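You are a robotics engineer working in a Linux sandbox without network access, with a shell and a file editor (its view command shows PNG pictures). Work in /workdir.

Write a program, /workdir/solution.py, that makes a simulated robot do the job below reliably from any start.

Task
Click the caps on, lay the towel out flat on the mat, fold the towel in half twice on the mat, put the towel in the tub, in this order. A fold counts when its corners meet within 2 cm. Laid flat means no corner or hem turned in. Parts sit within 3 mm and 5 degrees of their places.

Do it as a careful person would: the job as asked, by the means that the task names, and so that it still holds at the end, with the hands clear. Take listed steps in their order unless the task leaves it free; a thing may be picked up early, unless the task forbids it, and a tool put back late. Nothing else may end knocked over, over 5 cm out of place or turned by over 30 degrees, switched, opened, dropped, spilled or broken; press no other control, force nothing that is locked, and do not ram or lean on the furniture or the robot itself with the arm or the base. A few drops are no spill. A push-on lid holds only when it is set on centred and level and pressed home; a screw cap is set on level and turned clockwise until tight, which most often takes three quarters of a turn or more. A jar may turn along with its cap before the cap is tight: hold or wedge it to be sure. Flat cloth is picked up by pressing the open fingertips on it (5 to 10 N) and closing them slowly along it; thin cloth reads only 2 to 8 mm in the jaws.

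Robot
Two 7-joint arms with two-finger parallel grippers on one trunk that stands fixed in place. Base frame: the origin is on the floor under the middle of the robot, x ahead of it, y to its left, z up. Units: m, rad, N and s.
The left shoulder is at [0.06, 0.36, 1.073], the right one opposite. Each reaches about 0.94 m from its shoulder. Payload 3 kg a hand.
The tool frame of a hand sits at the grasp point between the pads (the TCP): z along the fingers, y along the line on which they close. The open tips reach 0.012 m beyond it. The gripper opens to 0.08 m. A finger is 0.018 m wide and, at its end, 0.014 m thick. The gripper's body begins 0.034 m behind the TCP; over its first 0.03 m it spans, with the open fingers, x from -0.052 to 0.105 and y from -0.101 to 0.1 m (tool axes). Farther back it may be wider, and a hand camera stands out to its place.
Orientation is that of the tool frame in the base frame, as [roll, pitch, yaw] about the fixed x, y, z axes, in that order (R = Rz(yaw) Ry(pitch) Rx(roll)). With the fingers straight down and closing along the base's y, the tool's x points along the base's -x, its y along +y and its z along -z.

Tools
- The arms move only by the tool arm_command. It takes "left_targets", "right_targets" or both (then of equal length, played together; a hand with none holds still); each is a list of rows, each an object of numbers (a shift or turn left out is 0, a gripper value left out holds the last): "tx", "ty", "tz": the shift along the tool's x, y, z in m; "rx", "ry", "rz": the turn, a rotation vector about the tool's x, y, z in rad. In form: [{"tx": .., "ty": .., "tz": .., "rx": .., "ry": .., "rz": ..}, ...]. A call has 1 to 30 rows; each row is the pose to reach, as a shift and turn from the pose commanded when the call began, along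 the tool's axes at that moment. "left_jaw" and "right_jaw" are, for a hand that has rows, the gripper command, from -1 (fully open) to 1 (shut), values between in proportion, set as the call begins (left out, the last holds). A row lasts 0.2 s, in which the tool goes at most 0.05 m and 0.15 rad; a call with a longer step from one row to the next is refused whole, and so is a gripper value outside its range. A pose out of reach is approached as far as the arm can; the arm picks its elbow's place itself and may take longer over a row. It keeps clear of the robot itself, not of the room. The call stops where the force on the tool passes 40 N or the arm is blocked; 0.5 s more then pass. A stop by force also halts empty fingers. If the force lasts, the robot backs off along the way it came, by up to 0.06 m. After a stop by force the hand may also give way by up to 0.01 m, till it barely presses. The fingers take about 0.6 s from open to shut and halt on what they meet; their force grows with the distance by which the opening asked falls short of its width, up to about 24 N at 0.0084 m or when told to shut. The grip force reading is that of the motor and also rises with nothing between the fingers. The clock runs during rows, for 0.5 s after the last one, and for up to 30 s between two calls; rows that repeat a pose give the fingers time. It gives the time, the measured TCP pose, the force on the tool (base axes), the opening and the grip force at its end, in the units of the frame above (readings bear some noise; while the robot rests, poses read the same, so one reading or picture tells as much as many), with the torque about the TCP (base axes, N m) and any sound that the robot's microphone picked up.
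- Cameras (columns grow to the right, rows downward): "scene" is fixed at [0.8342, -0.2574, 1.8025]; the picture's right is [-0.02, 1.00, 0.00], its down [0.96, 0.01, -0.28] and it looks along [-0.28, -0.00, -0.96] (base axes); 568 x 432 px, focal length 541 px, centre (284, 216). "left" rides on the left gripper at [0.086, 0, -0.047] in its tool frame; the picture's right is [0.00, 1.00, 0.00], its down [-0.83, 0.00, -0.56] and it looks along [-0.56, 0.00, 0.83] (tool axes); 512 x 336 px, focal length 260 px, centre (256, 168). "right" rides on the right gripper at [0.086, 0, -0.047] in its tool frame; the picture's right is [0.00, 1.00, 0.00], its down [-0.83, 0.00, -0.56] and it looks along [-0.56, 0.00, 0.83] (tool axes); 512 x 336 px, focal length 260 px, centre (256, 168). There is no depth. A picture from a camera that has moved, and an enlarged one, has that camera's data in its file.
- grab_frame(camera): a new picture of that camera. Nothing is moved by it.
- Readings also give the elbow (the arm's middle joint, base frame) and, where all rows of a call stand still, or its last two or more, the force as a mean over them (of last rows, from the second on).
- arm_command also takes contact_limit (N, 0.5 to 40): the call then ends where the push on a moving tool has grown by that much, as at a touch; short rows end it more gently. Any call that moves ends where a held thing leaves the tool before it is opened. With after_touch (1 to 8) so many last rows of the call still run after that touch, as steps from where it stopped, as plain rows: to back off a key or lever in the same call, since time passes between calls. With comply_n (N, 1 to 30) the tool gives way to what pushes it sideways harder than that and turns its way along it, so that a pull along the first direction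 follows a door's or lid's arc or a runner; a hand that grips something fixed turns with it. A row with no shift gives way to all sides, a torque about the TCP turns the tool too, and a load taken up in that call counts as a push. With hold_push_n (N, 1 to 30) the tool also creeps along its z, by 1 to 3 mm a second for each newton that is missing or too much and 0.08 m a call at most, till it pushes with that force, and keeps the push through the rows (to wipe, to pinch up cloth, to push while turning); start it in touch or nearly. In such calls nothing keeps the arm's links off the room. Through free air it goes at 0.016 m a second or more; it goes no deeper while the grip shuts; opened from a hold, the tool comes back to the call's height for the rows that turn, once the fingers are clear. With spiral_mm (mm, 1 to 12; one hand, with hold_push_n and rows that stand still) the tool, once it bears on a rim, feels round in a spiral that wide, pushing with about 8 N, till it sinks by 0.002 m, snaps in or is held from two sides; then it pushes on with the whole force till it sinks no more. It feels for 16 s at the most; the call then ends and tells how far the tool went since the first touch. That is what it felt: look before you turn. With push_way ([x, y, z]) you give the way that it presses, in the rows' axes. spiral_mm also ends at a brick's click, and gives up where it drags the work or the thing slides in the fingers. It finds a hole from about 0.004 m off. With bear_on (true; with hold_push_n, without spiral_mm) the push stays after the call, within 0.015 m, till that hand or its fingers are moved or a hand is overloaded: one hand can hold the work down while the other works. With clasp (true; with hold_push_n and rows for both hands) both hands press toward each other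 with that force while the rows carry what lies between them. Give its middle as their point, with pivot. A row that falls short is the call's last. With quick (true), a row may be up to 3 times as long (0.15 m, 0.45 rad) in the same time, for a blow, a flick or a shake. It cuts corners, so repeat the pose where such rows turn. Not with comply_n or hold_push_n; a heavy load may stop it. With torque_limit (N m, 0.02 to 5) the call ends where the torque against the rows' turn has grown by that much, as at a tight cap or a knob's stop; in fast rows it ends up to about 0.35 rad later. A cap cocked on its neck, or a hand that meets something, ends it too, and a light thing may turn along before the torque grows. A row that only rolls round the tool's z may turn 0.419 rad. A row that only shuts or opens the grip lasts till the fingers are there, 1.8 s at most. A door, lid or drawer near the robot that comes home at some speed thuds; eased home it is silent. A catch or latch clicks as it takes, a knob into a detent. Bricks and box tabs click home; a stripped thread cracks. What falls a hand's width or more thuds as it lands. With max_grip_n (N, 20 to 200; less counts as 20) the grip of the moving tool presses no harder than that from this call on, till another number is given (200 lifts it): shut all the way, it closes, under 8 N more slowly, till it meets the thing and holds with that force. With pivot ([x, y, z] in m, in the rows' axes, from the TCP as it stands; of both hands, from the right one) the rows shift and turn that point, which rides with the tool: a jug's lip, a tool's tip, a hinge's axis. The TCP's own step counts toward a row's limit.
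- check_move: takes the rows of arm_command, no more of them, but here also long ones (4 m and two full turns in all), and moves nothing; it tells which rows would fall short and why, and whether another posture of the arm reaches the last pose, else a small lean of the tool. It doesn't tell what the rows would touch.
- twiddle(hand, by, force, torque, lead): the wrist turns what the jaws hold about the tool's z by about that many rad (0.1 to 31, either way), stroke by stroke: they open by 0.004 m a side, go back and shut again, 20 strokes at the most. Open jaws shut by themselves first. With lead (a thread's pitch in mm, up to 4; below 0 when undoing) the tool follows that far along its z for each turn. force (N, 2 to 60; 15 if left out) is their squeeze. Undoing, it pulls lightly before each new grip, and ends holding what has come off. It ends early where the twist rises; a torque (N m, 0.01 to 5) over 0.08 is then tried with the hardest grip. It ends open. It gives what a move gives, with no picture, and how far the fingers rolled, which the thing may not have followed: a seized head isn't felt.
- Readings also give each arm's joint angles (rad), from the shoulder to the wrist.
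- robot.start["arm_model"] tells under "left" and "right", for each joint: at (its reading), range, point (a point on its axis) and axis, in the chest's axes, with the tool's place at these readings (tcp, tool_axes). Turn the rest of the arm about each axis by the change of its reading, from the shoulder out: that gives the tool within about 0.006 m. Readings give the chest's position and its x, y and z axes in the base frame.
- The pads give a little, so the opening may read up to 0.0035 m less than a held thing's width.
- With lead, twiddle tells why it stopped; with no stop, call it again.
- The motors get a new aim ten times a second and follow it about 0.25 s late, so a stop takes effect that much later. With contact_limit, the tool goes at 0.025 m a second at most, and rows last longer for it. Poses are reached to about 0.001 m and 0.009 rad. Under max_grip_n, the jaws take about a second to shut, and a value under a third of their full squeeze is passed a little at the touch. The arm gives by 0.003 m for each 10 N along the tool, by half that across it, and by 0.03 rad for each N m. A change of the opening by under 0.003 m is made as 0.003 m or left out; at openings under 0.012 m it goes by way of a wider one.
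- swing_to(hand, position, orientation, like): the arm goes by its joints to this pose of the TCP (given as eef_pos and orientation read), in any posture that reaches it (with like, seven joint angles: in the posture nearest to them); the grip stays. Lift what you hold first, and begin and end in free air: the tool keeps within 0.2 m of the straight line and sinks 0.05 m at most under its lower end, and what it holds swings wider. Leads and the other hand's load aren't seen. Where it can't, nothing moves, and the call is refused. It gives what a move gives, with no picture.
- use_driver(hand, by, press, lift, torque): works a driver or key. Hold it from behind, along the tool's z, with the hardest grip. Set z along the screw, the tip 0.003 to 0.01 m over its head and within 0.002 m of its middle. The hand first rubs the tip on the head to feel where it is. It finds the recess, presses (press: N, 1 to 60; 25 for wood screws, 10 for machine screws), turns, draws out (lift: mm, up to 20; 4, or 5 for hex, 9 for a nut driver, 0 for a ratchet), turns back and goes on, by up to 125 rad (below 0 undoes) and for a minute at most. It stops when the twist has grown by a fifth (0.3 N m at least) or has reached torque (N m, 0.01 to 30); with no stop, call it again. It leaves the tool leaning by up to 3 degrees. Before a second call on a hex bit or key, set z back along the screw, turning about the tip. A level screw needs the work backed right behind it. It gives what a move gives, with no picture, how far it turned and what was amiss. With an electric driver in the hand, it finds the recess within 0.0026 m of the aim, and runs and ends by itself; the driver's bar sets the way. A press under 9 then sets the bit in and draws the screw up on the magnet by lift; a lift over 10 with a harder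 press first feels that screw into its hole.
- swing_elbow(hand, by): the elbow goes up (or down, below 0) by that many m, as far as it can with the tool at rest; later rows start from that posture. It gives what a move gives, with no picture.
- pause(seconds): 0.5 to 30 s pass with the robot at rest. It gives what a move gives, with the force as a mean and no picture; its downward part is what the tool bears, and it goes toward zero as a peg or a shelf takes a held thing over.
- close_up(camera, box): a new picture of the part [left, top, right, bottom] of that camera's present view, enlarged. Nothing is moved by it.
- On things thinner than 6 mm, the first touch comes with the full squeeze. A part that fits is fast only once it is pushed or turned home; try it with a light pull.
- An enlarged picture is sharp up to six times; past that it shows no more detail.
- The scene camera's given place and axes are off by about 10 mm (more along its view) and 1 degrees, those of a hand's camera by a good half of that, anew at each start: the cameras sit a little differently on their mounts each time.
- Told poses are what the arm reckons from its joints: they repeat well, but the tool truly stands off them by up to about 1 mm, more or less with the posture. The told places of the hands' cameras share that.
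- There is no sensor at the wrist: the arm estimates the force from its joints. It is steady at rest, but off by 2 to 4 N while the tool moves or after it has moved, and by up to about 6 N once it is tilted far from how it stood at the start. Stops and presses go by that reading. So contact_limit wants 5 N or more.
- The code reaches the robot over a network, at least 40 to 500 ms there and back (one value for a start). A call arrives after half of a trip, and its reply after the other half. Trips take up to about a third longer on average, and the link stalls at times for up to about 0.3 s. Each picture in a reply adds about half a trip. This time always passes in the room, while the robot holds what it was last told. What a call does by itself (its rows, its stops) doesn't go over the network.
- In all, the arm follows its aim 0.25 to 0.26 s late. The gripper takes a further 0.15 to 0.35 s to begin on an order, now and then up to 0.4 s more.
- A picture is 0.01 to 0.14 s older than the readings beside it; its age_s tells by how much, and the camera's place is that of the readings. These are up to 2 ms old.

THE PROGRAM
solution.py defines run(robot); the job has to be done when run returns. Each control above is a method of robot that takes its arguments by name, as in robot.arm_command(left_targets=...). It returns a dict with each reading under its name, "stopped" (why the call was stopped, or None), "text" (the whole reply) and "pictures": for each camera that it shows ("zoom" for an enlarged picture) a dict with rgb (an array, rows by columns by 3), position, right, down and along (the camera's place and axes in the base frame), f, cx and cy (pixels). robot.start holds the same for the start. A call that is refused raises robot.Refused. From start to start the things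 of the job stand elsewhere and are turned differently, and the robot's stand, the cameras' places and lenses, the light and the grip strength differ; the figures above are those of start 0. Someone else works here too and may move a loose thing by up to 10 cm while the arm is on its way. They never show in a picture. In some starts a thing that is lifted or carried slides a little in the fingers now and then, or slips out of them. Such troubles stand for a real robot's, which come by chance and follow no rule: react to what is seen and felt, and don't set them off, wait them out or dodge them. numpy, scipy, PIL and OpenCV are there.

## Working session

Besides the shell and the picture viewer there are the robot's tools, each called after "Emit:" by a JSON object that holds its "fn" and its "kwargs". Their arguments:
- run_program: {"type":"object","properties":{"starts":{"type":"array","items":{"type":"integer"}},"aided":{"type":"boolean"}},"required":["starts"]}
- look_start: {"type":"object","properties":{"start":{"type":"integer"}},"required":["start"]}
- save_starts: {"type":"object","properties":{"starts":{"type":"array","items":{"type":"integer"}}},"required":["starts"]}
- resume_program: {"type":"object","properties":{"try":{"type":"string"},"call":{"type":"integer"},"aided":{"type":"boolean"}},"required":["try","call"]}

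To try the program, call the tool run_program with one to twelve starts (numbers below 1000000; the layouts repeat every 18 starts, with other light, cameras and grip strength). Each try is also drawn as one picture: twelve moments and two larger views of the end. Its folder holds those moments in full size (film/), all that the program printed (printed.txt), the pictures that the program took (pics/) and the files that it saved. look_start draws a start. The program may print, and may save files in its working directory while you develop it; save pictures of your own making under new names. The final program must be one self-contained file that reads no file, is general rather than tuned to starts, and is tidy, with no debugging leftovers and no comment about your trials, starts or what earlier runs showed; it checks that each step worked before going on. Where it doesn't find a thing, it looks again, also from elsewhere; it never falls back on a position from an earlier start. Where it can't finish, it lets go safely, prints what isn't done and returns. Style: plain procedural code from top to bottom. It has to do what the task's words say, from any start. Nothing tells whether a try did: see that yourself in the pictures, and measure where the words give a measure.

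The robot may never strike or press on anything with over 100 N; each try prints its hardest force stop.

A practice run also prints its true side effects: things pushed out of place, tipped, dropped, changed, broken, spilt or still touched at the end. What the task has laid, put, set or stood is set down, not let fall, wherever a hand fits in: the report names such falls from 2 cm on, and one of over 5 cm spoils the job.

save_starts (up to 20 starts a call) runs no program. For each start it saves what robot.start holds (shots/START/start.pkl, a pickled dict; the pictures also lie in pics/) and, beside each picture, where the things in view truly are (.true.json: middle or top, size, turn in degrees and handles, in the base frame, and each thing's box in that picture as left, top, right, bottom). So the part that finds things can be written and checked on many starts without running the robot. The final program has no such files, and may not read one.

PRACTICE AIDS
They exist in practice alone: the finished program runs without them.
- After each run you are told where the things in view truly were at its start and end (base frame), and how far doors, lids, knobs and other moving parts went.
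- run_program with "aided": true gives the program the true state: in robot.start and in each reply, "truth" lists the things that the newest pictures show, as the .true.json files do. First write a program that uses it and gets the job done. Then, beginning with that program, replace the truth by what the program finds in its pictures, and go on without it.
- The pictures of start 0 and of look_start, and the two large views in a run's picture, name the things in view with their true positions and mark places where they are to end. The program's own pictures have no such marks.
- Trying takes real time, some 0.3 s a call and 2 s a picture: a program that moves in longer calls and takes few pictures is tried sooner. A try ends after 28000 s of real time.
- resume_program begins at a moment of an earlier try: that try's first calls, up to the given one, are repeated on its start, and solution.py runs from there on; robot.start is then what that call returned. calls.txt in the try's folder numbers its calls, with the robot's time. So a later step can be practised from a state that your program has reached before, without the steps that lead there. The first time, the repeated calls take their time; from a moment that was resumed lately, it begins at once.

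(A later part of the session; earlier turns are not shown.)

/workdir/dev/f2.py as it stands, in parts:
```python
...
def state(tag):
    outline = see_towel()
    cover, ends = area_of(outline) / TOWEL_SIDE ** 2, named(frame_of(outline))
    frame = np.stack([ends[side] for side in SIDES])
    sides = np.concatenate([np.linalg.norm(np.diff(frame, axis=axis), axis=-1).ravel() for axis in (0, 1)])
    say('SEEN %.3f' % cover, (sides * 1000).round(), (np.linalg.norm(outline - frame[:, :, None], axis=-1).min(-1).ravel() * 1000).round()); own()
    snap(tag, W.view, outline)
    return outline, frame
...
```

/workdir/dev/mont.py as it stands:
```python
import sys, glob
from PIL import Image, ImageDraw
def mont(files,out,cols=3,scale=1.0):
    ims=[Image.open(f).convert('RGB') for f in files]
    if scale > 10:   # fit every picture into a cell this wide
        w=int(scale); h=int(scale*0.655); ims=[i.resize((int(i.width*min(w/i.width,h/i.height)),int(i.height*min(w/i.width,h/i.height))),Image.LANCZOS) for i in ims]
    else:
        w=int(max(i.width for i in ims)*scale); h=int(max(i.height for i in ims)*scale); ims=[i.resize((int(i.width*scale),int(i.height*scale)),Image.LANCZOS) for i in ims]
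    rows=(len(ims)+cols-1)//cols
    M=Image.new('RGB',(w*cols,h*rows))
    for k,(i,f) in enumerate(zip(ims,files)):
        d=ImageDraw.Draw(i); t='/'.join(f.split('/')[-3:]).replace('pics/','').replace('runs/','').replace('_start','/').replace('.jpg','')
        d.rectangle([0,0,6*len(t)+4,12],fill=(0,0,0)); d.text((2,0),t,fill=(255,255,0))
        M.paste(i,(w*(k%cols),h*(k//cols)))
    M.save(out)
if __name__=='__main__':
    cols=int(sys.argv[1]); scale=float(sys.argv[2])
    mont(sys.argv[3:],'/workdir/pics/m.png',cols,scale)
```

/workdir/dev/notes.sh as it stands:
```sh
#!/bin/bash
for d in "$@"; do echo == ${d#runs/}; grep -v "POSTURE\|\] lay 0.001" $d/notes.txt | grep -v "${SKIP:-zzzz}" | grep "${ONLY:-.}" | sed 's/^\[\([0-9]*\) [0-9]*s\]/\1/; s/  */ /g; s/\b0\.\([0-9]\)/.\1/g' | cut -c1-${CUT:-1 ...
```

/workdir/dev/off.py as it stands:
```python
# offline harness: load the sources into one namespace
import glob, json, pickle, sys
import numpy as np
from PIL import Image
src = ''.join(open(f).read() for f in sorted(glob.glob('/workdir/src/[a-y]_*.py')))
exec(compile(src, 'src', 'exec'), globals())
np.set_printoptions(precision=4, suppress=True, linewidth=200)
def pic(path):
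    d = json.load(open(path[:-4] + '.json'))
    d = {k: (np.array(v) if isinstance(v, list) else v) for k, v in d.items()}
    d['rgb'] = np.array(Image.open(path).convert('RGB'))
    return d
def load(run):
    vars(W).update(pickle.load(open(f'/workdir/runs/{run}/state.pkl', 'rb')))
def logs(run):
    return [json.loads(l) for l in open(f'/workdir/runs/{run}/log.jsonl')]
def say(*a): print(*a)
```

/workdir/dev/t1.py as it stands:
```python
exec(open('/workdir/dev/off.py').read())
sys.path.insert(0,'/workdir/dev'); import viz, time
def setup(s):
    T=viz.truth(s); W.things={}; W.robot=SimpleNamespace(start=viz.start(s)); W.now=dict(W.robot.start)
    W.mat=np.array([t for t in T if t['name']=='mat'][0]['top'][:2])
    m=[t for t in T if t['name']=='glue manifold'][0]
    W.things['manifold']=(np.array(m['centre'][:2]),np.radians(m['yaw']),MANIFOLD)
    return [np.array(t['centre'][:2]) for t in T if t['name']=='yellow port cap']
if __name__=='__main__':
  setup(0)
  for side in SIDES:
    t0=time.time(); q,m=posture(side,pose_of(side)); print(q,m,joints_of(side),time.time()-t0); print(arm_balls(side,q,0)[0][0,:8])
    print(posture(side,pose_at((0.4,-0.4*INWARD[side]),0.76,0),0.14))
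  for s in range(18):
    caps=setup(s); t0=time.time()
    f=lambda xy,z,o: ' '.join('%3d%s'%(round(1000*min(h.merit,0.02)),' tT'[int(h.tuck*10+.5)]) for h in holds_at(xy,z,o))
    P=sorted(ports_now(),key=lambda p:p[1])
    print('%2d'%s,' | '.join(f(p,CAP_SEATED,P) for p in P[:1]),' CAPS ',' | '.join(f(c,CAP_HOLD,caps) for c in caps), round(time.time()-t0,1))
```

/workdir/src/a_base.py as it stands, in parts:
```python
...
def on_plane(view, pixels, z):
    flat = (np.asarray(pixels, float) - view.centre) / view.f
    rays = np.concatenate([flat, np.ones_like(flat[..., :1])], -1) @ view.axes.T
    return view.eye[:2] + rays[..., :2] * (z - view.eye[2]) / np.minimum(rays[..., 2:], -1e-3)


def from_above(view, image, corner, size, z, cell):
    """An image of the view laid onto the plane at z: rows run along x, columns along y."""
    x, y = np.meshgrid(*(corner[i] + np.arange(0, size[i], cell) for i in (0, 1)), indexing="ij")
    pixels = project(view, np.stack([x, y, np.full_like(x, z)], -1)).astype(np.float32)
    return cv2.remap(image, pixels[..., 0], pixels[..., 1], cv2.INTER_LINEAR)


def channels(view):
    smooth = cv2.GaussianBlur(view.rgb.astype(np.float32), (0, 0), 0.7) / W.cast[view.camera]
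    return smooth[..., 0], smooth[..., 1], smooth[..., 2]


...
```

```bash
cd /workdir && cat src/b_caps.py; cat dev/t7.py dev/t20.py; ls runs | tail -30
```

```text
# ---------------------------------------------------------------- finding caps and ports

CAP_RADIUS = 0.010
CAP_HEIGHT = 0.017
PORT_TOP = 0.7875
CAP_HOLD = 0.757                # height of the TCP at a cap on the table
CAP_SEATED = 0.7925             # and with that cap home on its port
LEANS = (0.0, 0.2, -0.2, 0.35, -0.35, 0.5)
PORT_PLACES = 0.038 * np.array([-1.5, -0.5, 0.5, 1.5])
MANIFOLD = np.array([[-0.075, 0.075, -0.02, 0.02, 0.77],
                     *([place - 0.01, place + 0.01, -0.01, 0.01, 0.793] for place in PORT_PLACES)])


def yellow(view):
    """Where a picture shows the yellow of the caps or the brass of the ports."""
    r, g, b = channels(view)
    return (np.minimum(r, g) - b > 0.22 * np.maximum(r, g) + 4) & (g > 0.68 * r) & (g < 1.1 * r)


def disc_mean(image, radius, inner=0.0):
    """The mean of an image over a disc or ring (in cells) round each point."""
    span = np.arange(-int(radius), int(radius) + 1)
    distance = np.hypot(*np.meshgrid(span, span))
    kernel = np.float32((distance <= radius) & (distance >= inner))
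    return cv2.filter2D(np.float32(image), -1, kernel / kernel.sum(), borderType=cv2.BORDER_CONSTANT)


def cylinder_mask(view, xy, low, high, radius):
    """The pixels that an upright cylinder covers."""
    rim = xy + radius * toward(np.linspace(0, 2 * np.pi, 16, endpoint=False)).T
    pixels = project(view, np.vstack([np.c_[rim, [z] * 16] for z in (low, high)]))
    mask = np.zeros(view.rgb.shape[:2], np.uint8)
    return cv2.fillConvexPoly(mask, cv2.convexHull(np.int32(np.clip(pixels, -1e4, 1e4) * 8)), 1, shift=3) > 0


def find_bore(view, near, within=0.004):
    """The middle of an open port's dark bore near a point, or None."""
    cell, half = 0.00025, within + 0.008
    corner = near - half
    r, g, _ = channels(view)
    light = from_above(view, r + g, corner, (2 * half,) * 2, PORT_TOP, cell)
    core, rim = disc_mean(light, 0.002 / cell), disc_mean(light, 0.0062 / cell, 0.0046 / cell)
    offsets = np.stack(np.indices(light.shape), -1) * cell - half
    darkness = np.where(np.linalg.norm(offsets, axis=-1) < within, core / (rim + 1), 9)
    best = np.unravel_index(darkness.argmin(), light.shape)
    if darkness[best] > 0.6 or core[best] == 0:
        return None
    middle = offsets[best]
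    for _ in range(3):
        inside = np.linalg.norm(offsets - middle, axis=-1) < 0.0046
        middle = offsets[inside & (light < 0.7 * core[best] + 0.3 * rim[best])].mean(0)
    return near + middle


def row_of_ports(spots):
    """The places of four evenly spaced ports that lie nearest to four spots."""
    return np.mean(spots, 0) + np.outer(PORT_PLACES, unit(PORT_PLACES @ spots))


def find_ports(view):
    """Find the manifold as an evenly spaced row of four yellow spots; tells which ports are open."""
    cell, corner = 0.001, W.mat + [-0.3, -0.42]
    spots = from_above(view, np.float32(yellow(view)), corner, (0.56, 0.5), PORT_TOP - 0.008, cell)
    score = cv2.GaussianBlur(disc_mean(spots, 9) - disc_mean(spots, 20, 14), (0, 0), 2)
    peaks = corner + cell * np.argwhere((score == cv2.dilate(score, np.ones((21, 21)))) & (score > 0.15))
    best, least = None, 0.006
    for a, b in itertools.combinations(peaks, 2):
        spots = peaks[np.linalg.norm(row_of_ports([a, a, b, b])[:, None] - peaks, axis=-1).argmin(1)]
        misfit = np.linalg.norm(row_of_ports(spots) - spots, axis=1).max()
        if "manifold" in W.things:
            misfit += min(0.002, 0.1 * np.linalg.norm(spots.mean(0) - W.things["manifold"][0])) - 0.002
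        if misfit < least:
            best, least = spots, misfit
    if best is None:
        return None
    bores = [find_bore(view, spot, 0.005) for spot in best]
    places = np.array([spot if bore is None else bore for spot, bore in zip(best, bores)])
    is_open = np.array([bore is not None for bore in bores])
    along = unit(PORT_PLACES @ places)
    middle = np.average(places - np.outer(PORT_PLACES, along), 0, 1 + 4 * is_open)
    W.things["manifold"] = (middle, heading(along), MANIFOLD)
    return is_open


def ports_now():
    middle, yaw, _ = W.things["manifold"]
    return middle + np.outer(PORT_PLACES, toward(yaw))


def find_caps(view, middle, reach, cell):
    """The loose caps within reach of a point: where a cap's foot and its top would both be yellow."""
    mask = yellow(view)
    for port in ports_now():
        mask &= ~cylinder_mask(view, port, 0.768, 0.793, 0.0115)
    if has_cap():
        tcp = measured("right")[0]
        mask &= ~cylinder_mask(view, tcp[:2], tcp[2] - 0.02, tcp[2] + 0.005, 0.018)
    corner, score = middle - reach - 0.014, 0.0
    for z in (TABLE + 0.001, TABLE + CAP_HEIGHT - 0.002):
        plane = from_above(view, np.float32(mask), corner, (2 * reach + 0.028,) * 2, z, cell)
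        score += disc_mean(plane, 0.0095 / cell) - 0.2 * disc_mean(plane, 0.013 / cell, 0.011 / cell)
    places = corner + cell * np.stack(np.indices(score.shape), -1)
    offsets = places - W.mat
    score[(abs(places - middle).max(-1) > reach) | (offsets[..., 0] > 0.2)
          | ((offsets[..., 0] > 0.135) & (abs(offsets[..., 1] + 0.27) < 0.06))] = 0
    caps = []
    while score.max() > 1.4:
        near = np.linalg.norm(places - places[np.unravel_index(score.argmax(), score.shape)], axis=-1)
        caps.append(places[(near < 0.004) & (score > score.max() - 0.03)].mean(0))
        score[near < 0.017] = 0
    return caps


# ---------------------------------------------------------------- capping

def survey():
    """Look over the right part of the bench; returns the open ports and the loose caps."""
    caps, is_open = [], None
    for offset, yaw, distance, slant in (((-0.03, -0.24), 0.0, 0.34, 0.2), ((-0.03, -0.26), -1.4, 0.33, 0.4),
                                         ((0.0, -0.12), 0.3, 0.4, 0.4)):
        travel("right", looking("right", W.mat + offset, yaw, distance, slant))
        view = look("right")
        if find_ports(view) is None:
            continue
        seen = find_ports(close_look("right", np.c_[ports_now(), [PORT_TOP] * 4], 20))
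        is_open = is_open if seen is None else seen
        caps += [xy for xy in find_caps(view, W.mat + [-0.05, -0.12], 0.3, 0.001)
                 if all(np.linalg.norm(xy - cap) > 0.012 for cap in caps)]
        if is_open is not None and len(caps) + has_cap() == is_open.sum():
            break
    if is_open is None:
        raise Unfinished("the manifold was not found")
    return list(ports_now()[is_open]), caps


def has_cap():
    return 0.015 < opening("right") < 0.023


def holding(hold, above=0.0):
    """The pose of the right hand for a hold on a cap: it leans about its closing line."""
    return pose_at(hold.xy - hold.shy * toward(hold.yaw), hold.z + 0.006 * abs(hold.lean) + above,
                   hold.yaw, hold.lean * toward(hold.yaw))


def holds_at(xy, z, others, shy=0.0):
    """For each lean, the roomiest hold on a cap among others; `shy` keeps the pads back from its middle."""
    post = np.array([[-0.008, 0.008, -0.008, 0.008, TABLE + CAP_HEIGHT if z < 0.77 else 0.793]])
    things = [(other, 0.0, post) for other in others if np.linalg.norm(other - xy) > 0.01]
    if z < 0.77:
        things.append(W.things["manifold"])
    best = []
    for lean in LEANS:
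        options = []
        for tuck in (0.0, 0.1, 0.2):
            holds = [SimpleNamespace(xy=xy, z=z, shy=shy, lean=lean, yaw=yaw, tuck=tuck)
                     for yaw in np.arange(-2.9, 3.0, 0.125)]
            for hold, space in zip(holds, room("right", [holding(hold) for hold in holds], 0.034, things, tuck)):
                hold.merit = min(space, 0.012) - 0.0005 * abs(hold.yaw) - 0.004 * abs(lean) - 0.007 * tuck
            options += holds
        best.append(max(options, key=lambda hold: hold.merit))
    return best


def go_over(hold, above, gap=None):
    travel("right", holding(hold), gap, 0.825, hold.tuck, above)


def take_cap(hold):
    """Look at a cap from close by and grip it; tells whether it is in the fingers."""
    go_over(hold, 0.06, 0.034)
    seen = find_caps(close_look("right", [[*hold.xy, 0.75]], 70), hold.xy, 0.005, 0.00025)
    say('seen', [xy - hold.xy for xy in seen])
    if not seen or abs(seen[0] - hold.xy).max() > 0.0045:
        return False
    hold.xy = seen[0]
    if not move({"right": [holding(hold, 0.04), holding(hold)]}, step=0.005, contact_limit=8):
        stand(["right"], gap=0.0, max_grip_n=200)
    show('took', 'right')
    move({"right": holding(hold, 0.06)}, step=0.025, gaps=None if has_cap() else {"right": 0.034})
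    return has_cap()


def let_go_of_cap():
    stand(["right"], gap=0.03)
    move({"right": raised(pose_of("right"), 0.04)})


def set_cap_down(taken, caps):
    """Stand the cap that is in the fingers on a free place of the mat."""
    spots = [W.mat + (x, y) for x in (0.0, -0.08, 0.06) for y in (-0.08, -0.03, 0.02)]
    spot = max(spots, key=lambda xy: min(0.14, *np.linalg.norm(np.array([*caps, *ports_now()]) - xy, axis=1)))
    hold = holds_at(spot, taken.z, caps)[LEANS.index(taken.lean)]
    go_over(hold, 0.02)
    move({"right": holding(hold, -0.003)}, step=0.002, contact_limit=5)
    let_go_of_cap()


def press_down(**options):
    stand(["right"], 10, hold_push_n=26, push_way=(-measured("right")[1][2]).tolist(), **options)
    show('pressed %s %d' % (options, W.snaps), 'right')


def push_cap_on(hold):
    """Find the port's bore from close by, set the held cap on it and press until it snaps."""
    go_over(hold, 0.033)
    bore = find_bore(close_look("right", [[*hold.xy, PORT_TOP]], 45), hold.xy, 0.008)
    say('bore', None if bore is None else bore - hold.xy)
    if bore is None or not has_cap():
        return
    hold.xy, snaps = bore, W.snaps
    if move({"right": [holding(hold, 0.018), holding(hold, -0.008)]}, step=0.002, contact_limit=7):
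        show('touch %d' % W.snaps, 'right')
        if pose_of("right")[2] > holding(hold, 0.006)[2]:
            press_down(spiral_mm=4)
        if W.snaps == snaps and pose_of("right")[2] < holding(hold, 0.006)[2]:
            press_down()
    if W.snaps > snaps:
        let_go_of_cap()
    else:
        move({"right": holding(hold, 0.04)}, step=0.01)


def press_caps_home():
    """Press on every cap with shut fingertips."""
    for port in ports_now():
        hold = max(holds_at(port, 0.805, ports_now()), key=lambda hold: hold.merit)
        go_over(hold, 0.02, 0.0)
        if move({"right": holding(hold, -0.007)}, step=0.002, contact_limit=7):
            press_down()
        move({"right": holding(hold, 0.025)})


def cap_the_ports():
    taken = None
    park("left")
    for _ in range(16):
        ports, caps = survey()
        say('survey', len(ports), np.array(caps).round(3).tolist(), W.snaps, has_cap())
        if has_cap():
            set_cap_down(taken, caps)
            continue
        if not ports or not caps:
            break
        sets = holds_at(min(ports, key=lambda xy: xy[1]), CAP_SEATED, ports_now())
        enough = min(0.003, max(hold.merit for hold in sets) - 0.002)
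        pairs = [pair for cap in caps for pair in zip(holds_at(cap, CAP_HOLD, caps), sets)]
        taken, seat = max(pairs, key=lambda pair: min(pair[0].merit, pair[1].merit) + 0.1 * pair[0].merit)
        hemmed_in = [cap for cap in caps if abs(cap - W.mat).max() > 0.13]
        if not hemmed_in or (taken.merit > 0.002 and seat.merit > enough):
            say('plan', taken, seat)
            if take_cap(taken):
                push_cap_on(seat)
        else:
            taken = max((hold for cap in hemmed_in for shy in (0.0, 0.004)
                         for hold in holds_at(cap, CAP_HOLD + 0.004, caps, shy)), key=lambda hold: hold.merit)
            say('aside', taken)
            if take_cap(taken):
                set_cap_down(taken, caps)
    if ports:
        raise Unfinished(f"{len(ports)} of the ports have no cap")
    if W.snaps < len(PORT_PLACES):
        press_caps_home()
exec(open('/workdir/dev/t1.py').read().split("if __name__")[0])
NAMES=['wall','counter','cthings','press','leaflet','bell','fbase','stem','news','burnt','ret','tray']
def worst(side, joints, gap):
    centres, radii = arm_balls(side, joints, gap)
    out=[]
    for b,n in zip(BENCH,NAMES):
        g=np.array([box_gap(centres[:,k:k+1]-[*W.mat,0], radii[k:k+1], b[None]) for k in range(len(radii))])
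        k,r=np.unravel_index(g.argmin(),g.shape); out.append((round(g.min(),3),n,int(k),int(r)))
    g=((centres[...,2]-radii)[:,:-6]-TABLE+0.004).T; k,r=np.unravel_index(g.argmin(),g.shape); out.append((round(g.min(),3),'table',int(k),int(r)))
    for n,(middle,yaw,boxes) in W.things.items():
        turn = Rotation.from_rotvec([0, 0, yaw]).as_matrix()
        c=(centres - [*middle, 0]) @ turn
        g=np.array([box_gap(c[:,k:k+1], radii[k:k+1], boxes) for k in range(len(radii))])
        k,r=np.unravel_index(g.argmin(),g.shape); out.append((round(g.min(),3),n,int(k),int(r)))
    return [(float(a),b,c,d) for a,b,c,d in sorted(out)[:3] if a<0.01]
def explain(ways, starts):
    paths={}
    for side, way in ways.items():
        path = [starts[side][None]]; misses=[]
        for start, end in zip(way, way[1:]):
            leg, miss = followed(side, path[-1][-1], start, end); misses.append(round(miss,3))
            path.append(leg[np.linspace(0, len(leg) - 1, 7, dtype=int)[1:]])
        paths[side] = np.vstack(path)
        print('   ',side, misses if max(misses)>0.002 else '', worst(side, paths[side], 0.03))
    if len(paths)==2:
        r=room_between(paths); print('    between',r.min().round(3),r.argmin())
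def prep(s):
    setup(s); W.things['tub']=(W.mat+[-0.1,0.325],0.0,TUB); W.towel=W.mat
    for side in SIDES: W.now[side+'_joint angles']=posture(side,parking(side))[0][0]
C=lambda x,y,a: SimpleNamespace(xy=W.mat+[x,y],inward=toward(a),square=1)
if __name__=='__main__':
  for s in (1,4,0):
    prep(s)
    for name,a,b,hem in (('kite',C(0.12,0.39,-1.8),C(0.15,0.09,2.3),False),('near',C(-0.14,0.15,-0.78),C(-0.14,-0.135,0.78),True),('far',C(0.14,0.15,-2.36),C(0.14,-0.135,2.36),True)):
        print(s,name)
        for side,c in zip(SIDES,(a,b)):
            for half in (0.5,-0.5):
                xy=c.xy+0.016*c.inward
                yaw=in_yaw_range(side,xy,heading(c.inward)+half*np.pi)
                p=pose_at(xy,TOUCH,yaw); q,m=posture(side,p)
                print('  ',side,round(yaw,2),m.round(3),q[0].round(2),worst(side,q,0.045))
exec(open("/workdir/dev/t7.py").read().rsplit("if __"+"name__",1)[0])
def rect(c, a, b):
    P=np.array([[-a,-b],[a,-b],[a,b],[-a,b],[-a,-b]])/2+c
    return np.vstack([np.linspace(p,q,150,endpoint=False) for p,q in zip(P,P[1:])])
W.bias=.0075; W.bias2=.005; W.inset=.002; W.tubfirst=.07; W.tublast=.052; W.scoop=(0.034,0.15,0.003,0)
def ex(ways):
    st={side: posture(side, way[0])[0][0] for side, way in ways.items()}
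    r=way_room(ways,st); print('   room',round(r,4))
    if r<0.002: explain(ways,st)
for s in [int(a) for a in sys.argv[1:]]:
    prep(s); t0=time.time(); print('==',s,W.mat,'lane',round(lane(),3))
    ends=named(frame_of(rect(W.mat+[-0.015,lane()],.293,.293)))
    options = {side: hem_grips(side, (near + far) / 2 - W.bias * along + 0.02 * INWARD[side] * left_of(along), along) for side, (near, far) in ends.items() for along in [unit(far - near)]}
    plan = plan_hands(options, strip_places(), first_fold_ways)
    print('   fold1', plan and (plan[1], plan[2]-W.mat), round(time.time()-t0,1))
    last=plan[2]
    roomiest(second_fold_ways(rect(last+[-0.06,0],.147,.296)))
    roomiest(tub_ways(W.mat+[-0.08,0.114-0.028],0.125,np.pi)); print(round(time.time()-t0,1))
049_start16
049_start2
049_start4
049_start6
049_start8
050_start10
051_start10
052_start10
053_start10
054_start10
055_start10
056_start10
057_start10
058_start10
059_start10
060_start10
061_start4
062_start0
062_start1
062_start10
062_start11
062_start12
062_start13
062_start17
062_start2
062_start4
062_start5
062_start6
062_start8
063_start13
```

```bash
cd /workdir && cat runs/062_start17/notes.txt | tail -45 | cut -c1-170; ls runs/062_start17/*.jpg; cat dev/z9.py; cat runs/060_start10/notes.txt | cut -c1-170
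```

```text
[72 149s] drawn 1
[81 163s] SEEN 1.007 [291. 294. 285. 298.] [407. 418.] [6. 4. 2. 4.] 
[81 163s] true  (-160,-147,3) (135,-143,7) (133,152,2) (-149,144,2) open 1.0
[90 184s] stroke l y-0.8 l0.0 g16 s8 F[ 2. -1.  2.] r y2.4 l0.0 g16 s2 F[-4.  2.  7.]
[91 185s] drawn 0
[100 200s] SEEN 1.020 [294. 292. 290. 295.] [414. 414.] [0. 3. 2. 4.] 
[100 200s] true  (-159,-146,3) (136,-143,6) (133,152,2) (-160,148,3) open 1.0
[100 200s] fold plan (2,2) (([-1.561 -0.001  0.1  ],[ 1.589 -0.     0.   ]),0,[-0.02  0.  ])
[109 222s] ridge 1.5 l z3.3 F3.8 gap2.5 
[109 222s] ridge 1.5 r z4.9 F9.0 gap4.7 
[125 253s] STRIP 0.1545 0.3036 0.9283
[125 253s] true FOLD1 (-132,-159,3) (-146,-147,2) (-149,148,3) (-152,137,2) open 0.52
[125 253s]    dist (18,307,296,295,284,11)
[125 253s] room 1 0.012
[135 278s] ridge 1.5 l z3.5 F2.9 gap4.0 
[135 278s] ridge 1.5 r z5.0 F5.4 gap2.2 
[152 310s] FOLD2 (0.158,0.159,0.8818)
[152 310s] true FOLD2 (-141,-31,9) (-154,-17,2) (-137,-44,2) (-140,-23,2) open 0.27
[152 310s]    dist (20,15,10,31,15,21)
[152 310s] scoop (0.034,0.08,0.001,3)
[152 310s] room 2 0.002824
[159 329s] down l z6.0 F1.8 gap35.3 
[159 329s] down r z5.8 F5.6 gap33.8 
[164 336s] scooped l z7.0 F8.5 gap5.8 
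[164 336s] scooped r z6.0 F5.3 gap2.9 
[165 336s] true scooped (-147,-33,6) (-158,-19,2) (-136,-46,2) (-140,-24,2) open 0.24
[165 336s]    dist (18,17,12,34,18,22)
[169 346s] tight way -0.01309
[182 369s] AGAIN (0.1527,0.1666,0.8618)
[182 369s] true AGAIN (-149,-21,14) (-157,-12,2) (-127,-29,2) (-136,-25,7) open 0.27
[182 369s]    dist (17,26,15,34,25,11)
[182 369s] scoop (0.034,0.15,0.003,2)
[183 369s] tub [-0.099  0.319] 0.00783 ([-0.1    0.325])
[183 369s] room 1 0.004936
[190 388s] down l z7.6 F0.3 gap33.5 
[190 388s] down r z7.8 F5.1 gap34.6 
[194 393s] scooped l z7.6 F0.9 gap11.2 
[194 393s] scooped r z7.3 F-0.3 gap4.0 
[195 393s] true scooped (-145,-29,14) (-152,-21,2) (-125,-32,2) (-135,-26,7) open 0.25
[195 393s]    dist (16,23,12,29,18,12)
[197 399s] true over (-177,372,77) (-175,349,60) (-133,331,40) (-145,353,60) open 0.09
[197 399s]    dist (28,70,40,49,30,32)
[214 428s] TUB (0.1587,0.1589,0.8569)
[214 428s] true TUB (-168,375,10) (-175,344,5) (-151,328,5) (-164,351,10) open 0.26
[214 428s]    dist (32,50,24,28,13,26)
runs/062_start17/s01_one.jpg
runs/062_start17/s02_two.jpg
runs/062_start17/s03_two.jpg
runs/062_start17/s04_flat.jpg
runs/062_start17/s05_flat.jpg
runs/062_start17/s06_flat.jpg
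runs/062_start17/s07_strip.jpg
runs/062_start17/s08_hem.jpg
runs/062_start17/s09_FOLD2.jpg
runs/062_start17/s10_down.jpg
runs/062_start17/s11_scooped.jpg
runs/062_start17/s12_AGAIN.jpg
runs/062_start17/s13_down.jpg
runs/062_start17/s14_scooped.jpg
runs/062_start17/s15_over.jpg
runs/062_start17/s16_TUB.jpg
def scene_peek(tag, xy, half):
    view = corrected(W.robot.start['pictures']['scene'], 'scene')
    px = project(view, [[xy[0] + a, xy[1] + b, 0.745] for a in (-half, half) for b in (-half, half)])
    r = call('close_up', camera='scene', box=[int(v) for v in (*px.min(0), *px.max(0))])
    NPIC[0] += 1; cv2.imwrite('s%02d_%s.jpg' % (NPIC[0], tag), r['pictures']['zoom']['rgb'][..., ::-1])
def layers():
    "true corners of the strip: {side: (bottom, top)}"
    look('scene'); C = true_corners()
    return {'right': (C[0, :2], C[1, :2]), 'left': (C[3, :2], C[2, :2])}
def slide(at, by):
    options = {s: [SimpleNamespace(pose=raised(p, 0.0012)) for p in low_poses(s, at[s], [1.0, 0], (0.0, 0.5, -0.5), 0.0)] for s in SIDES}
    grips, tuck, _ = plan_two_hands(options, [0], lambda grips, _: {s: [g.pose, g.pose + [*by[s], 0, 0, 0, 0]] for s, g in grips.items()})
    park('right')
    for s in SIDES: travel(s, grips[s].pose, 0.0, 0.84, tuck * (s == 'right'), 0.03)
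    for s in SIDES: peek('above', s, at[s] + [0.05, -0.02 * INWARD[s]], 0.05)
    bear_down({s: g.pose for s, g in grips.items()})
    for s in SIDES: show('down', s)
    move({s: pose_of(s) + [*by[s], 0, 0, 0, 0] for s in SIDES}, step=0.005)
    look('scene'); meet('slid')
    move({s: raised(pose_of(s), 0.03) for s in SIDES}); look('scene'); meet('off')
    for s in SIDES: peek('after', s, at[s] + [0.05, -0.02 * INWARD[s]], 0.05)
def job():
    L = layers(); meet('start')
    park('right')
    for s in SIDES: scene_peek('scene', L[s][0], 0.05)
    for yaw, slant in ((0.0, 0.3), (2.8, 0.7)):
        travel('right', looking('right', L['right'][0] + [0, 0.03], yaw, 0.2, slant), 0.08); peek('y%.0f' % yaw, 'right', L['right'][0] + [-0.01, 0.02], 0.05)
    slide({s: L[s][1] + [-0.06, 0.025 * INWARD[s]] for s in SIDES}, {s: L[s][0] - L[s][1] for s in SIDES})
    L = layers()
    slide({s: L[s][1] + [-0.06, 0.025 * INWARD[s]] for s in SIDES}, {s: L[s][0] - L[s][1] + [0.02, 0] for s in SIDES})
    L = layers()
    slide({s: L[s][1] + [-0.08, 0.025 * INWARD[s]] for s in SIDES}, {s: L[s][0] - L[s][1] for s in SIDES})
def run(robot):
    resume_begin(robot, '046_start6')
    guarded(job)
[1 268s] hem [-0.153  0.034] width 0.1452
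[5 276s] true hem (-152,-111,3) (-148,-114,2) (-148,184,2) (-150,182,3) open 0.51
[5 276s]    dist (5,295,293,298,296,3)
[8 282s] push l z5.5 F2.0 gap55.4 
[11 285s] true hem (-152,-105,4) (-148,-114,2) (-148,184,2) (-149,176,4) open 0.51
[11 285s]    dist (10,289,281,298,290,8)
[12 285s] left sees -0.002002 0.02771
[18 300s] shut l z4.4 F2.0 gap3.2 
[18 300s] shut r z4.7 F6.3 gap3.2 
[20 303s] true hung (-145,-81,41) (-144,-67,31) (-148,-66,31) (-143,-64,39) open 0.08
[20 303s]    dist (17,18,17,4,8,9)
[24 310s] true FOLD2 (-150,-31,5) (-148,-34,2) (-146,-19,3) (-143,-17,2) open 0.26
[24 310s]    dist (4,12,15,15,17,3)
[25 310s] true right (-150,-31,5) (-148,-34,2) (-146,-19,3) (-143,-17,2) open 0.26
[25 310s]    dist (4,12,15,15,17,3)
[27 310s] edge [-0.082  0.114] -0.003218
[30 316s] down l z6.4 F3.8 gap50.0 
[30 316s] down r z6.3 F8.4 gap50.0 
[35 324s] scooped l z5.6 F3.8 gap10.1 
[35 324s] scooped r z5.3 F7.0 gap6.5 
[36 324s] true scooped (-142,-41,4) (-138,-46,2) (-140,-32,2) (-143,-17,2) open 0.22
[36 324s]    dist (6,9,24,14,29,15)
[36 324s] room -0.02825
[38 331s] true over (-164,375,81) (-164,355,59) (-162,357,66) (-153,356,68) open 0.07
[38 331s]    dist (29,23,25,7,14,9)
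[40 335s] true in (-160,378,9) (-176,362,5) (-166,360,5) (-154,366,5) open 0.21
[40 335s]    dist (22,19,14,10,22,13)
[48 348s] true TUB (-160,377,9) (-175,361,5) (-166,359,5) (-154,365,5) open 0.26
[48 348s]    dist (22,19,14,9,21,13)
```

```bash
cd /workdir && cat dev/zc.py; python3 dev/mont.py 4 480 runs/062_start17/s07_strip.jpg runs/062_start17/s09_FOLD2.jpg runs/062_start17/s10_down.jpg runs/062_start17/s11_scooped.jpg runs/062_start17/s12_AGAIN.jpg runs/062_start17/s14_scooped.jpg runs/062_start17/s15_over.jpg runs/062_start17/s16_TUB.jpg
```

```text
def meet(tag):
    if not thing('towel'): return say(tag, 'unseen')
    C = true_corners(); own(tag)
    say('   dist', [int(1000 * np.linalg.norm(C[i] - C[j])) for i, j in itertools.combinations(range(4), 2)])
def side_view(tag, side, xy, yaw=0.0, d=0.25, half=0.12):
    travel(side, looking(side, xy, yaw, d, 0.7), 0.08); peek(tag, side, xy, half)
def jaws(sides, gap, **o):
    for _ in range(3):
        if not stand(sides, 2, gap, **o)['stopped']: break
def shift(sides, by, **o):
    move({s: pose_of(s) + [*by, 0, 0, 0] for s in sides}, **o)
def flat_grips(side, xy, along, gap, layers=1):
    poses = []
    for lean, half in itertools.product((0.0, 0.2, 0.4, 0.55), (0.5, -0.5)):
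        yaw = in_yaw_range(side, xy, heading(along) + half * np.pi)
        way = toward(yaw) * np.sign(toward(yaw)[1]) * INWARD[side]
        poses.append(pose_at(xy + 0.004 * lean * way, TOUCH + 0.005 * lean + 0.0012 * (layers - 1), yaw, lean * way))
    return [SimpleNamespace(pose=pose) for pose, space in zip(poses, room(side, np.array(poses), gap)) if space > 0.001]
def bear_down(poses, depth=0.0015):
    move({s: raised(p, 0.006) for s, p in poses.items()}, step=0.01)
    move({s: raised(p, -depth) for s, p in poses.items()}, step=0.004)
def lift_fold(frame, gap=0.056, inset=0.02, bias=0.015):
    nr, fr, fl, nl = (c.xy for c in named(frame))
    mids = {'left': (nl + fl) / 2, 'right': (nr + fr) / 2}
    v = unit(mids['left'] - mids['right']); u = -left_of(v)
    options = {s: flat_grips(s, mids[s] + INWARD[s] * inset * v + bias * u, u, gap) for s in SIDES}
    c0 = (mids['left'] + mids['right']) / 2 + bias * u
    def ways_of(grips, style):
        last = W.mat + [-0.07, c0[1] - W.mat[1]]; first = last + 0.15 * u
        steps = [(c0, TOUCH + 0.06, 0), (c0, TOUCH + 0.13, 0), (first, TOUCH + 0.165, 0)] + laying(first, last, 0.145)
        return {s: [g.pose] + [within_reach(s, pose_at(g.pose[:2] + xy - c0, z + (g.pose[2] - TOUCH) + 0.003 * part, g.pose[3], g.pose[4:] - part * style * u)) for xy, z, part in steps] for s, g in grips.items()}
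    grips, tuck, style = plan_two_hands(options, [0.0], ways_of)
    say('plan', [g.pose for g in grips.values()], tuck, style)
    park('right')
    for s in SIDES: travel(s, grips[s].pose, gap, 0.84, tuck * (s == 'right'), 0.02)
    bear_down({s: g.pose for s, g in grips.items()})
    jaws(SIDES, 0.0, max_grip_n=20)
    for s in SIDES: show('pinched', s)
    meet('pinched')
    if not all(opening(s) > 0.001 for s in SIDES): raise Unfinished('no hold')
    ways = ways_of(grips, style)
    move({s: w[1:4] for s, w in ways.items()}, step=0.025, rest=2); meet('up')
    move({s: w[4:] for s, w in ways.items()}, step=0.02)
    jaws(SIDES, 0.03, max_grip_n=200)
    move({s: [pose_of(s) + [0, 0, 0.006, 0, 0, 0], pose_of(s) + [*(-0.045 * u), 0.004, 0, 0, 0], pose_of(s) + [*(-0.05 * u), 0.06, 0, 0, 0]] for s in SIDES}, step=0.015)
    for s in SIDES: peek('off', s, pose_of(s)[:2], 0.1)
    W.towel = W.mat; outline = see_towel(); snap('fold1', W.view, outline); meet('fold1')
    return frame_of(outline)
def pull_top(frame, w0=0.142, short=0.0):
    nr, fr, fl, nl = (c.xy for c in named(frame))
    ends = {'left': (nl, fl), 'right': (nr, fr)}; v = unit(fl - fr); u = -left_of(v)
    m = {s: 2 * (np.linalg.norm(b - a) - w0) for s, (a, b) in ends.items()}; say('mismatch', list(m.values()))
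    options = {s: flat_grips(s, ends[s][1] - (m[s] + 0.035) * u + INWARD[s] * 0.025 * v, u, 0.0, 2) for s in SIDES}
    ways_of = lambda grips, style: {s: [g.pose, g.pose + [*((m[s] - short) * u), 0, 0, 0, 0]] for s, g in grips.items()}
    grips, tuck, _ = plan_two_hands(options, [0], ways_of); park('right')
    for s in SIDES: travel(s, grips[s].pose, 0.0, 0.84, tuck * (s == 'right'), 0.02)
    bear_down({s: g.pose for s, g in grips.items()})
    for s in SIDES: show('down', s); peek('down', s, pose_of(s)[:2], 0.1)
    move({s: pose_of(s) + [*((m[s] - short) * u), 0, 0, 0, 0] for s in SIDES}, step=0.006)
    shift(SIDES, [0, 0, 0.06])
    for s in SIDES: peek('pulled', s, pose_of(s)[:2], 0.1)
    W.towel = W.mat; outline = see_towel(); snap('fold1', W.view, outline); meet('pulled')
    frame = frame_of(outline); say('sides', np.linalg.norm(frame - np.roll(frame, 1, 0), axis=1))
    return frame
def scoop(side, edge, inward, gap=0.05, tilt=0.05, yaw=None, layers=2, steps=3, out=0.006):
    yaw = heading(inward) - np.pi / 2 if yaw is None else yaw
    pose = pose_at(edge + (gap / 2 - out) * inward, TOUCH + 0.0006 * layers, yaw, tilt * inward)
    travel(side, pose, gap, 0.82, 0, 0.02)
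    bear_down({side: pose}, 0.003); show('scoop down', side)
    for k in range(steps):
        shift([side], [*(gap / 2 / steps * inward), 0], step=0.002, gaps={side: gap * (1 - (k + 1) / steps)}, max_grip_n=200); show('closing', side)
    jaws([side], 0.0, max_grip_n=20); show('shut', side); peek('scoop', side, edge, 0.09); meet('scoop')
    return pose_of(side)
```

View /workdir/pics/m.png

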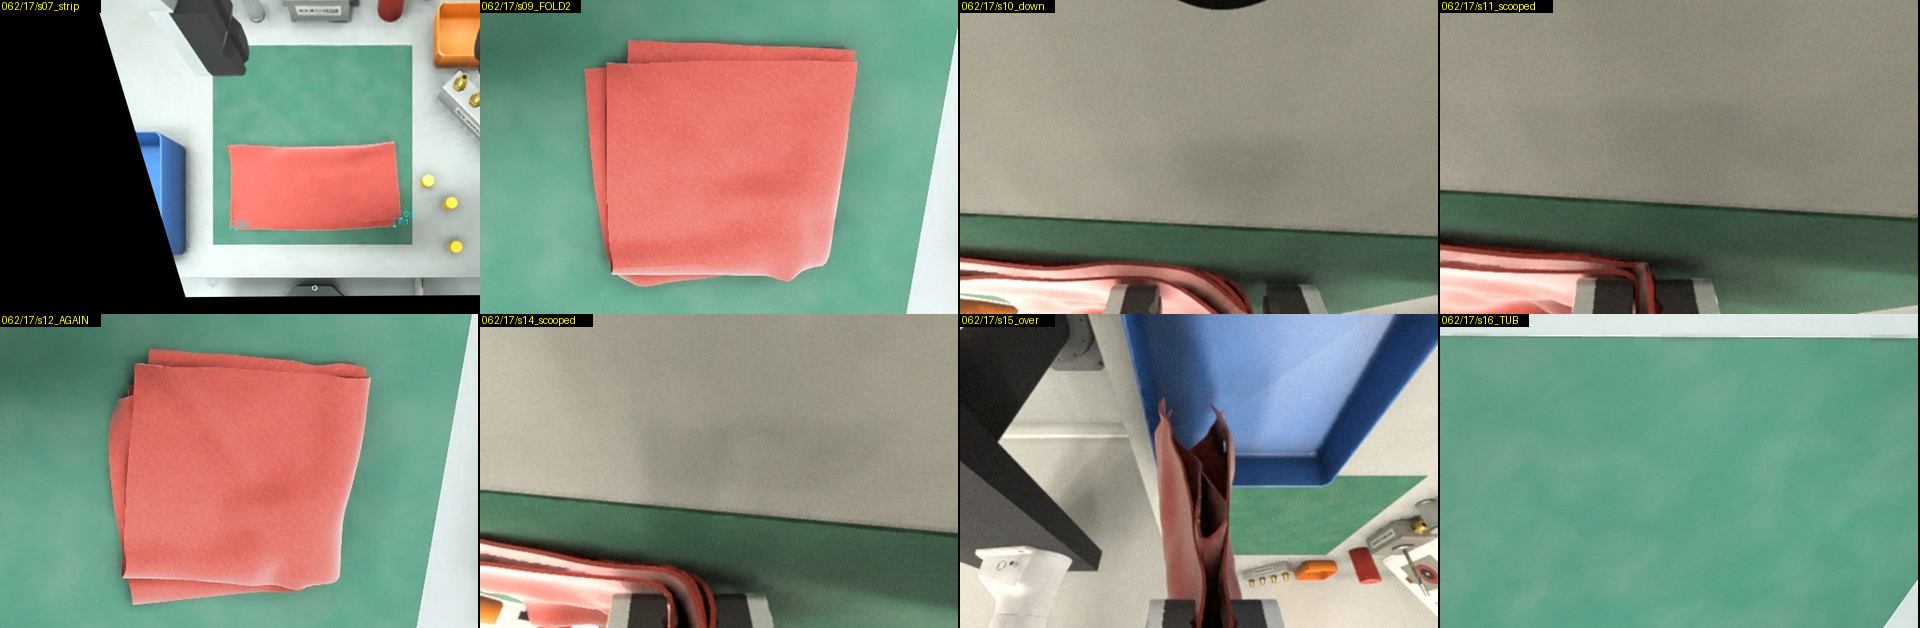

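```bash
cd /workdir && cat dev/t1.py dev/t23.py; ls runs/06[02]_start*/hem*.pkl; ONLY='SEEN 0.[89]\|SEEN 1\|drawn\|hang ' CUT=80 bash dev/notes.sh runs/062_start{0,1,2,5,6,8,11,12} | awk '{printf "%s | ", $0} /^==/ {print ""}' | sed 's/\. / /g; s/SEEN //g' | cut -c1-1100
```

```text
exec(open('/workdir/dev/off.py').read())
sys.path.insert(0,'/workdir/dev'); import viz, time
def setup(s):
    T=viz.truth(s); W.things={}; W.robot=SimpleNamespace(start=viz.start(s)); W.now=dict(W.robot.start)
    W.mat=np.array([t for t in T if t['name']=='mat'][0]['top'][:2])
    m=[t for t in T if t['name']=='glue manifold'][0]
    W.things['manifold']=(np.array(m['centre'][:2]),np.radians(m['yaw']),MANIFOLD)
    return [np.array(t['centre'][:2]) for t in T if t['name']=='yellow port cap']
if __name__=='__main__':
  setup(0)
  for side in SIDES:
    t0=time.time(); q,m=posture(side,pose_of(side)); print(q,m,joints_of(side),time.time()-t0); print(arm_balls(side,q,0)[0][0,:8])
    print(posture(side,pose_at((0.4,-0.4*INWARD[side]),0.76,0),0.14))
  for s in range(18):
    caps=setup(s); t0=time.time()
    f=lambda xy,z,o: ' '.join('%3d%s'%(round(1000*min(h.merit,0.02)),' tT'[int(h.tuck*10+.5)]) for h in holds_at(xy,z,o))
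    P=sorted(ports_now(),key=lambda p:p[1])
    print('%2d'%s,' | '.join(f(p,CAP_SEATED,P) for p in P[:1]),' CAPS ',' | '.join(f(c,CAP_HOLD,caps) for c in caps), round(time.time()-t0,1))
exec(open("/workdir/dev/t21.py").read().rsplit("if __"+"name__",1)[0])
for s in ():
    prep(s)
    w=next(tub_ways(W.mat+[-0.08,0.114-0.028],0.125,np.pi))
    for t in ((-0.06,-0.06),(0,-0.1),(-0.1,0),(-0.1,-0.1)): print(t); explain(w,{k:posture(k,w[k][0],u)[0][0] for k,u in zip(SIDES,t)})
for s in (0,2,4,8,10,13,17):
    prep(s); c=W.mat+[-0.01,lane()]; o=rect(c,.285,.285); ends=named(frame_of(o)); f=np.stack([ends[k] for k in SIDES]); W.extra=.002; W.depth=.001
    go_above=lambda P,t: print('   ',[(p.pose[3:].round(2),p.gap) for p in P.values()]); bear_down=set_jaws=move=lambda *a,**k:None
    W.now.update({k+'_contact_force':[0,0,0] for k in SIDES}); say=lambda *a: print(*a) if a[0]!='stroke' else 0
    print(s,[draw_apart(o,f[0,k],f[1,1-k]) for k in (0,1)])
runs/060_start10/hem1.pkl
runs/060_start10/hem2.pkl
runs/062_start11/hem9.pkl
runs/062_start12/hem8.pkl
runs/062_start17/hem8.pkl
runs/062_start2/hem8.pkl
runs/062_start4/hem10.pkl
runs/062_start8/hem11.pkl
runs/062_start8/hem9.pkl
== 062_start0 | 
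34 hang .297 | 69 hang .298 | 127 hang .372 | 164 hang .328 | 185 hang .266 | 198 .969 [289 289 275 293.] [403 407.] [2 2 7 9.]  | 208 drawn 0 | == 062_start1 | 
30 hang .324 | 49 hang .275 | 62 .877 [278 264 277 279.] [386 390.] [ 0 11 7 24.]  | 72 drawn 0 | 81 .926 [294 262 291 279.] [405 391.] [ 4 11 1 21.]  | 92 drawn 1 | 101 .951 [300 262 288 291.] [399 406.] [ 2 4 4 22.]  | 111 drawn 0 | 120 .939 [296 264 283 290.] [398 402.] [ 1 4 6 24.]  | 130 drawn 1 | 139 .950 [299 267 284 290.] [393 412.] [ 1 4 8 22.]  | 149 drawn 0 | 161 .956 [298 266 290 290.] [400 409.] [ 2 3 6 23.]  | 181 hang .274 | 194 .946 [281 286 279 284.] [399 400.] [0 5 8 8.]  | 204 drawn 0 | == 062_start2 | 
30 hang .332 | 50 hang .276 | 63 .935 [271 292 294 270.] [412 383.] [ 1 3 2 11.]  | 73 drawn 1 | 85 .965 [275 296 294 275.] [398 408.] [2 5 0 2.]  | 95 drawn 0 | 104 1.006 [284 300 294 286.] [415 408.] [0 3 1 3.]  | == 062_start5 | 
30 hang .329 | 49 hang .274 | 83 hang .258 | 131 hang .265 | 144 .899 [268 276 287 274.] [383 399.] [ 6 5 10 13.]  | 154 drawn 0 | 163 .912 [280 267 294 270.] [395 390.] [12 4 8 7.]  | 173 drawn 1 | 182 .947 [278 293 293 268.] [399 400.] [7 4 2 2.]  | 192 drawn 0 | 204 .962 [287 288 295 268.] [407 397.] [3 2 2 1.]  | 214 drawn 1 | 223 .985 [289 288 292 278.] [403 408.] [1 2 5 1.]  | 233 drawn 0 | == 062_start6 | 
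30 hang .330 | 50 hang .274 | 63 .925 [274 292 273 278.] [402 387.] [4 4 3 8.]  | 73 drawn 1 | 82 .974 [293 288 267 299.] [389 422.] [1 1 9 2.]  | 92 drawn 0 | 101 .978 [293 292 268 295.] [400 412.] [4 2 6 3.]  | 112 drawn 1 | 121 .980 [292 294 265 298.] [397 415.] [2 1 6 4.]  | 131 drawn 0 | 140 .969 [288 289 267 299.] [400 408.] [1 2 8 5.]  | 151 drawn 1 | 163 .971 [287 291 266 300.] [399 410.] [1 1 8 4.]  | 175 .971 [287 291 266 301.] [399 410.] [0 1 8 4.]  | 185 drawn 0 | == 062_start8 | 
30 hang .331 | 49 hang .272 | 62 .939 [266 295 290 278.] [412 387.] [2 3 3 7.]  | 72 drawn 1 | 84 .958 [270 292 284 288.] [405 397.] [2 4 1 7.]  | 94 drawn 0 | 106 .980 [282 288 288 293.] [416 398.] [4 1 1 3.]  | 116 drawn 1 | 128 .997 [286 290 289 296.] [412 408.] [3 2 0 2.]  | == 062_start11 | 
33 hang .323 | 54 hang .274 | 67 .886 [262 272 289 282.] [395 388.] [ 7 16 4 5.]  | 77 drawn 1 | 86 .914 [267 276 288 287.] [391 400.] [ 6 12 4 6.]  | 96 drawn 0 | 105 .947 [292 273 293 286.] [420 388.] [6 8 3 4.]  | 115 drawn 1 | 127 .978 [287 283 291 292.] [410 405.] [4 1 1 3.]  | == 062_start12 | 
30 hang .331 | 50 hang .274 | 63 .935 [273 292 279 282.] [404 392.] [ 3 4 10 6.]  | 73 drawn 1 | 82 .981 [286 289 277 298.] [398 415.] [2 3 5 4.]  | 92 drawn 0 | 104 .998 [291 290 294 285.] [419 401.] [4 1 2 3.]  | 
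```

```bash
cd /workdir && cat dev/off.py && cat > dev/t24.py <<'E'
exec(open('/workdir/dev/off.py').read())
import glob, pickle
ims=[]
for f in sorted(glob.glob('/workdir/runs/06[02]_start*/hem*.pkl')):
    v=pickle.load(open(f,'rb')); vars(W).update(pickle.load(open(f.rsplit('/',1)[0]+'/state.pkl','rb')))
    h,w=v.rgb.shape[:2]
    c=on_plane(v,[[w/2,h/2]],0.744)[0]
    im=from_above(v,v.rgb,c-0.04,(0.08,0.08),0.744,0.00025)[::-1,::-1].copy()
    r=from_above(v,channels(v)[0],c-[0.04,0.015],(0.08,0.03),0.744,0.00025).mean(1)
    for i,x in enumerate(r[::-1]): cv2.circle(im,(int(x),i),0,(255,255,0),-1)
    cv2.putText(im,f[14:],(2,12),0,0.4,(255,255,255),1); ims.append(im); print(f,v.rgb.shape,v.f,(v.eye[:2]-c).round(3),v.eye[2].round(3))
ims+= [ims[0]*0]*(10-len(ims))
cv2.imwrite('/workdir/pics/m.png',np.vstack([np.hstack(ims[:5]),np.hstack(ims[5:10])])[...,::-1])
E
python3 dev/t24.py
```

```text
# offline harness: load the sources into one namespace
import glob, json, pickle, sys
import numpy as np
from PIL import Image
src = ''.join(open(f).read() for f in sorted(glob.glob('/workdir/src/[a-y]_*.py')))
exec(compile(src, 'src', 'exec'), globals())
np.set_printoptions(precision=4, suppress=True, linewidth=200)
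def pic(path):
    d = json.load(open(path[:-4] + '.json'))
    d = {k: (np.array(v) if isinstance(v, list) else v) for k, v in d.items()}
    d['rgb'] = np.array(Image.open(path).convert('RGB'))
    return d
def load(run):
    vars(W).update(pickle.load(open(f'/workdir/runs/{run}/state.pkl', 'rb')))
def logs(run):
    return [json.loads(l) for l in open(f'/workdir/runs/{run}/log.jsonl')]
def say(*a): print(*a)
/workdir/runs/060_start10/hem1.pkl (336, 512, 3) 492.7 [-0.079  0.004] 0.808
/workdir/runs/060_start10/hem2.pkl (336, 512, 3) 489.1 [-0.079  0.003] 0.807
/workdir/runs/062_start11/hem9.pkl (336, 512, 3) 530.0 [-0.084  0.004] 0.812
/workdir/runs/062_start12/hem8.pkl (336, 512, 3) 505.8 [-0.087  0.006] 0.802
/workdir/runs/062_start17/hem8.pkl (336, 512, 3) 433.3 [-0.078 -0.007] 0.793
/workdir/runs/062_start2/hem8.pkl (336, 512, 3) 444.9 [-0.074  0.003] 0.801
/workdir/runs/062_start4/hem10.pkl (336, 512, 3) 505.8 [-0.085 -0.008] 0.805
/workdir/runs/062_start8/hem11.pkl (336, 512, 3) 503.9 [-0.082  0.007] 0.804
/workdir/runs/062_start8/hem9.pkl (336, 512, 3) 502.0 [-0.082  0.007] 0.805
```

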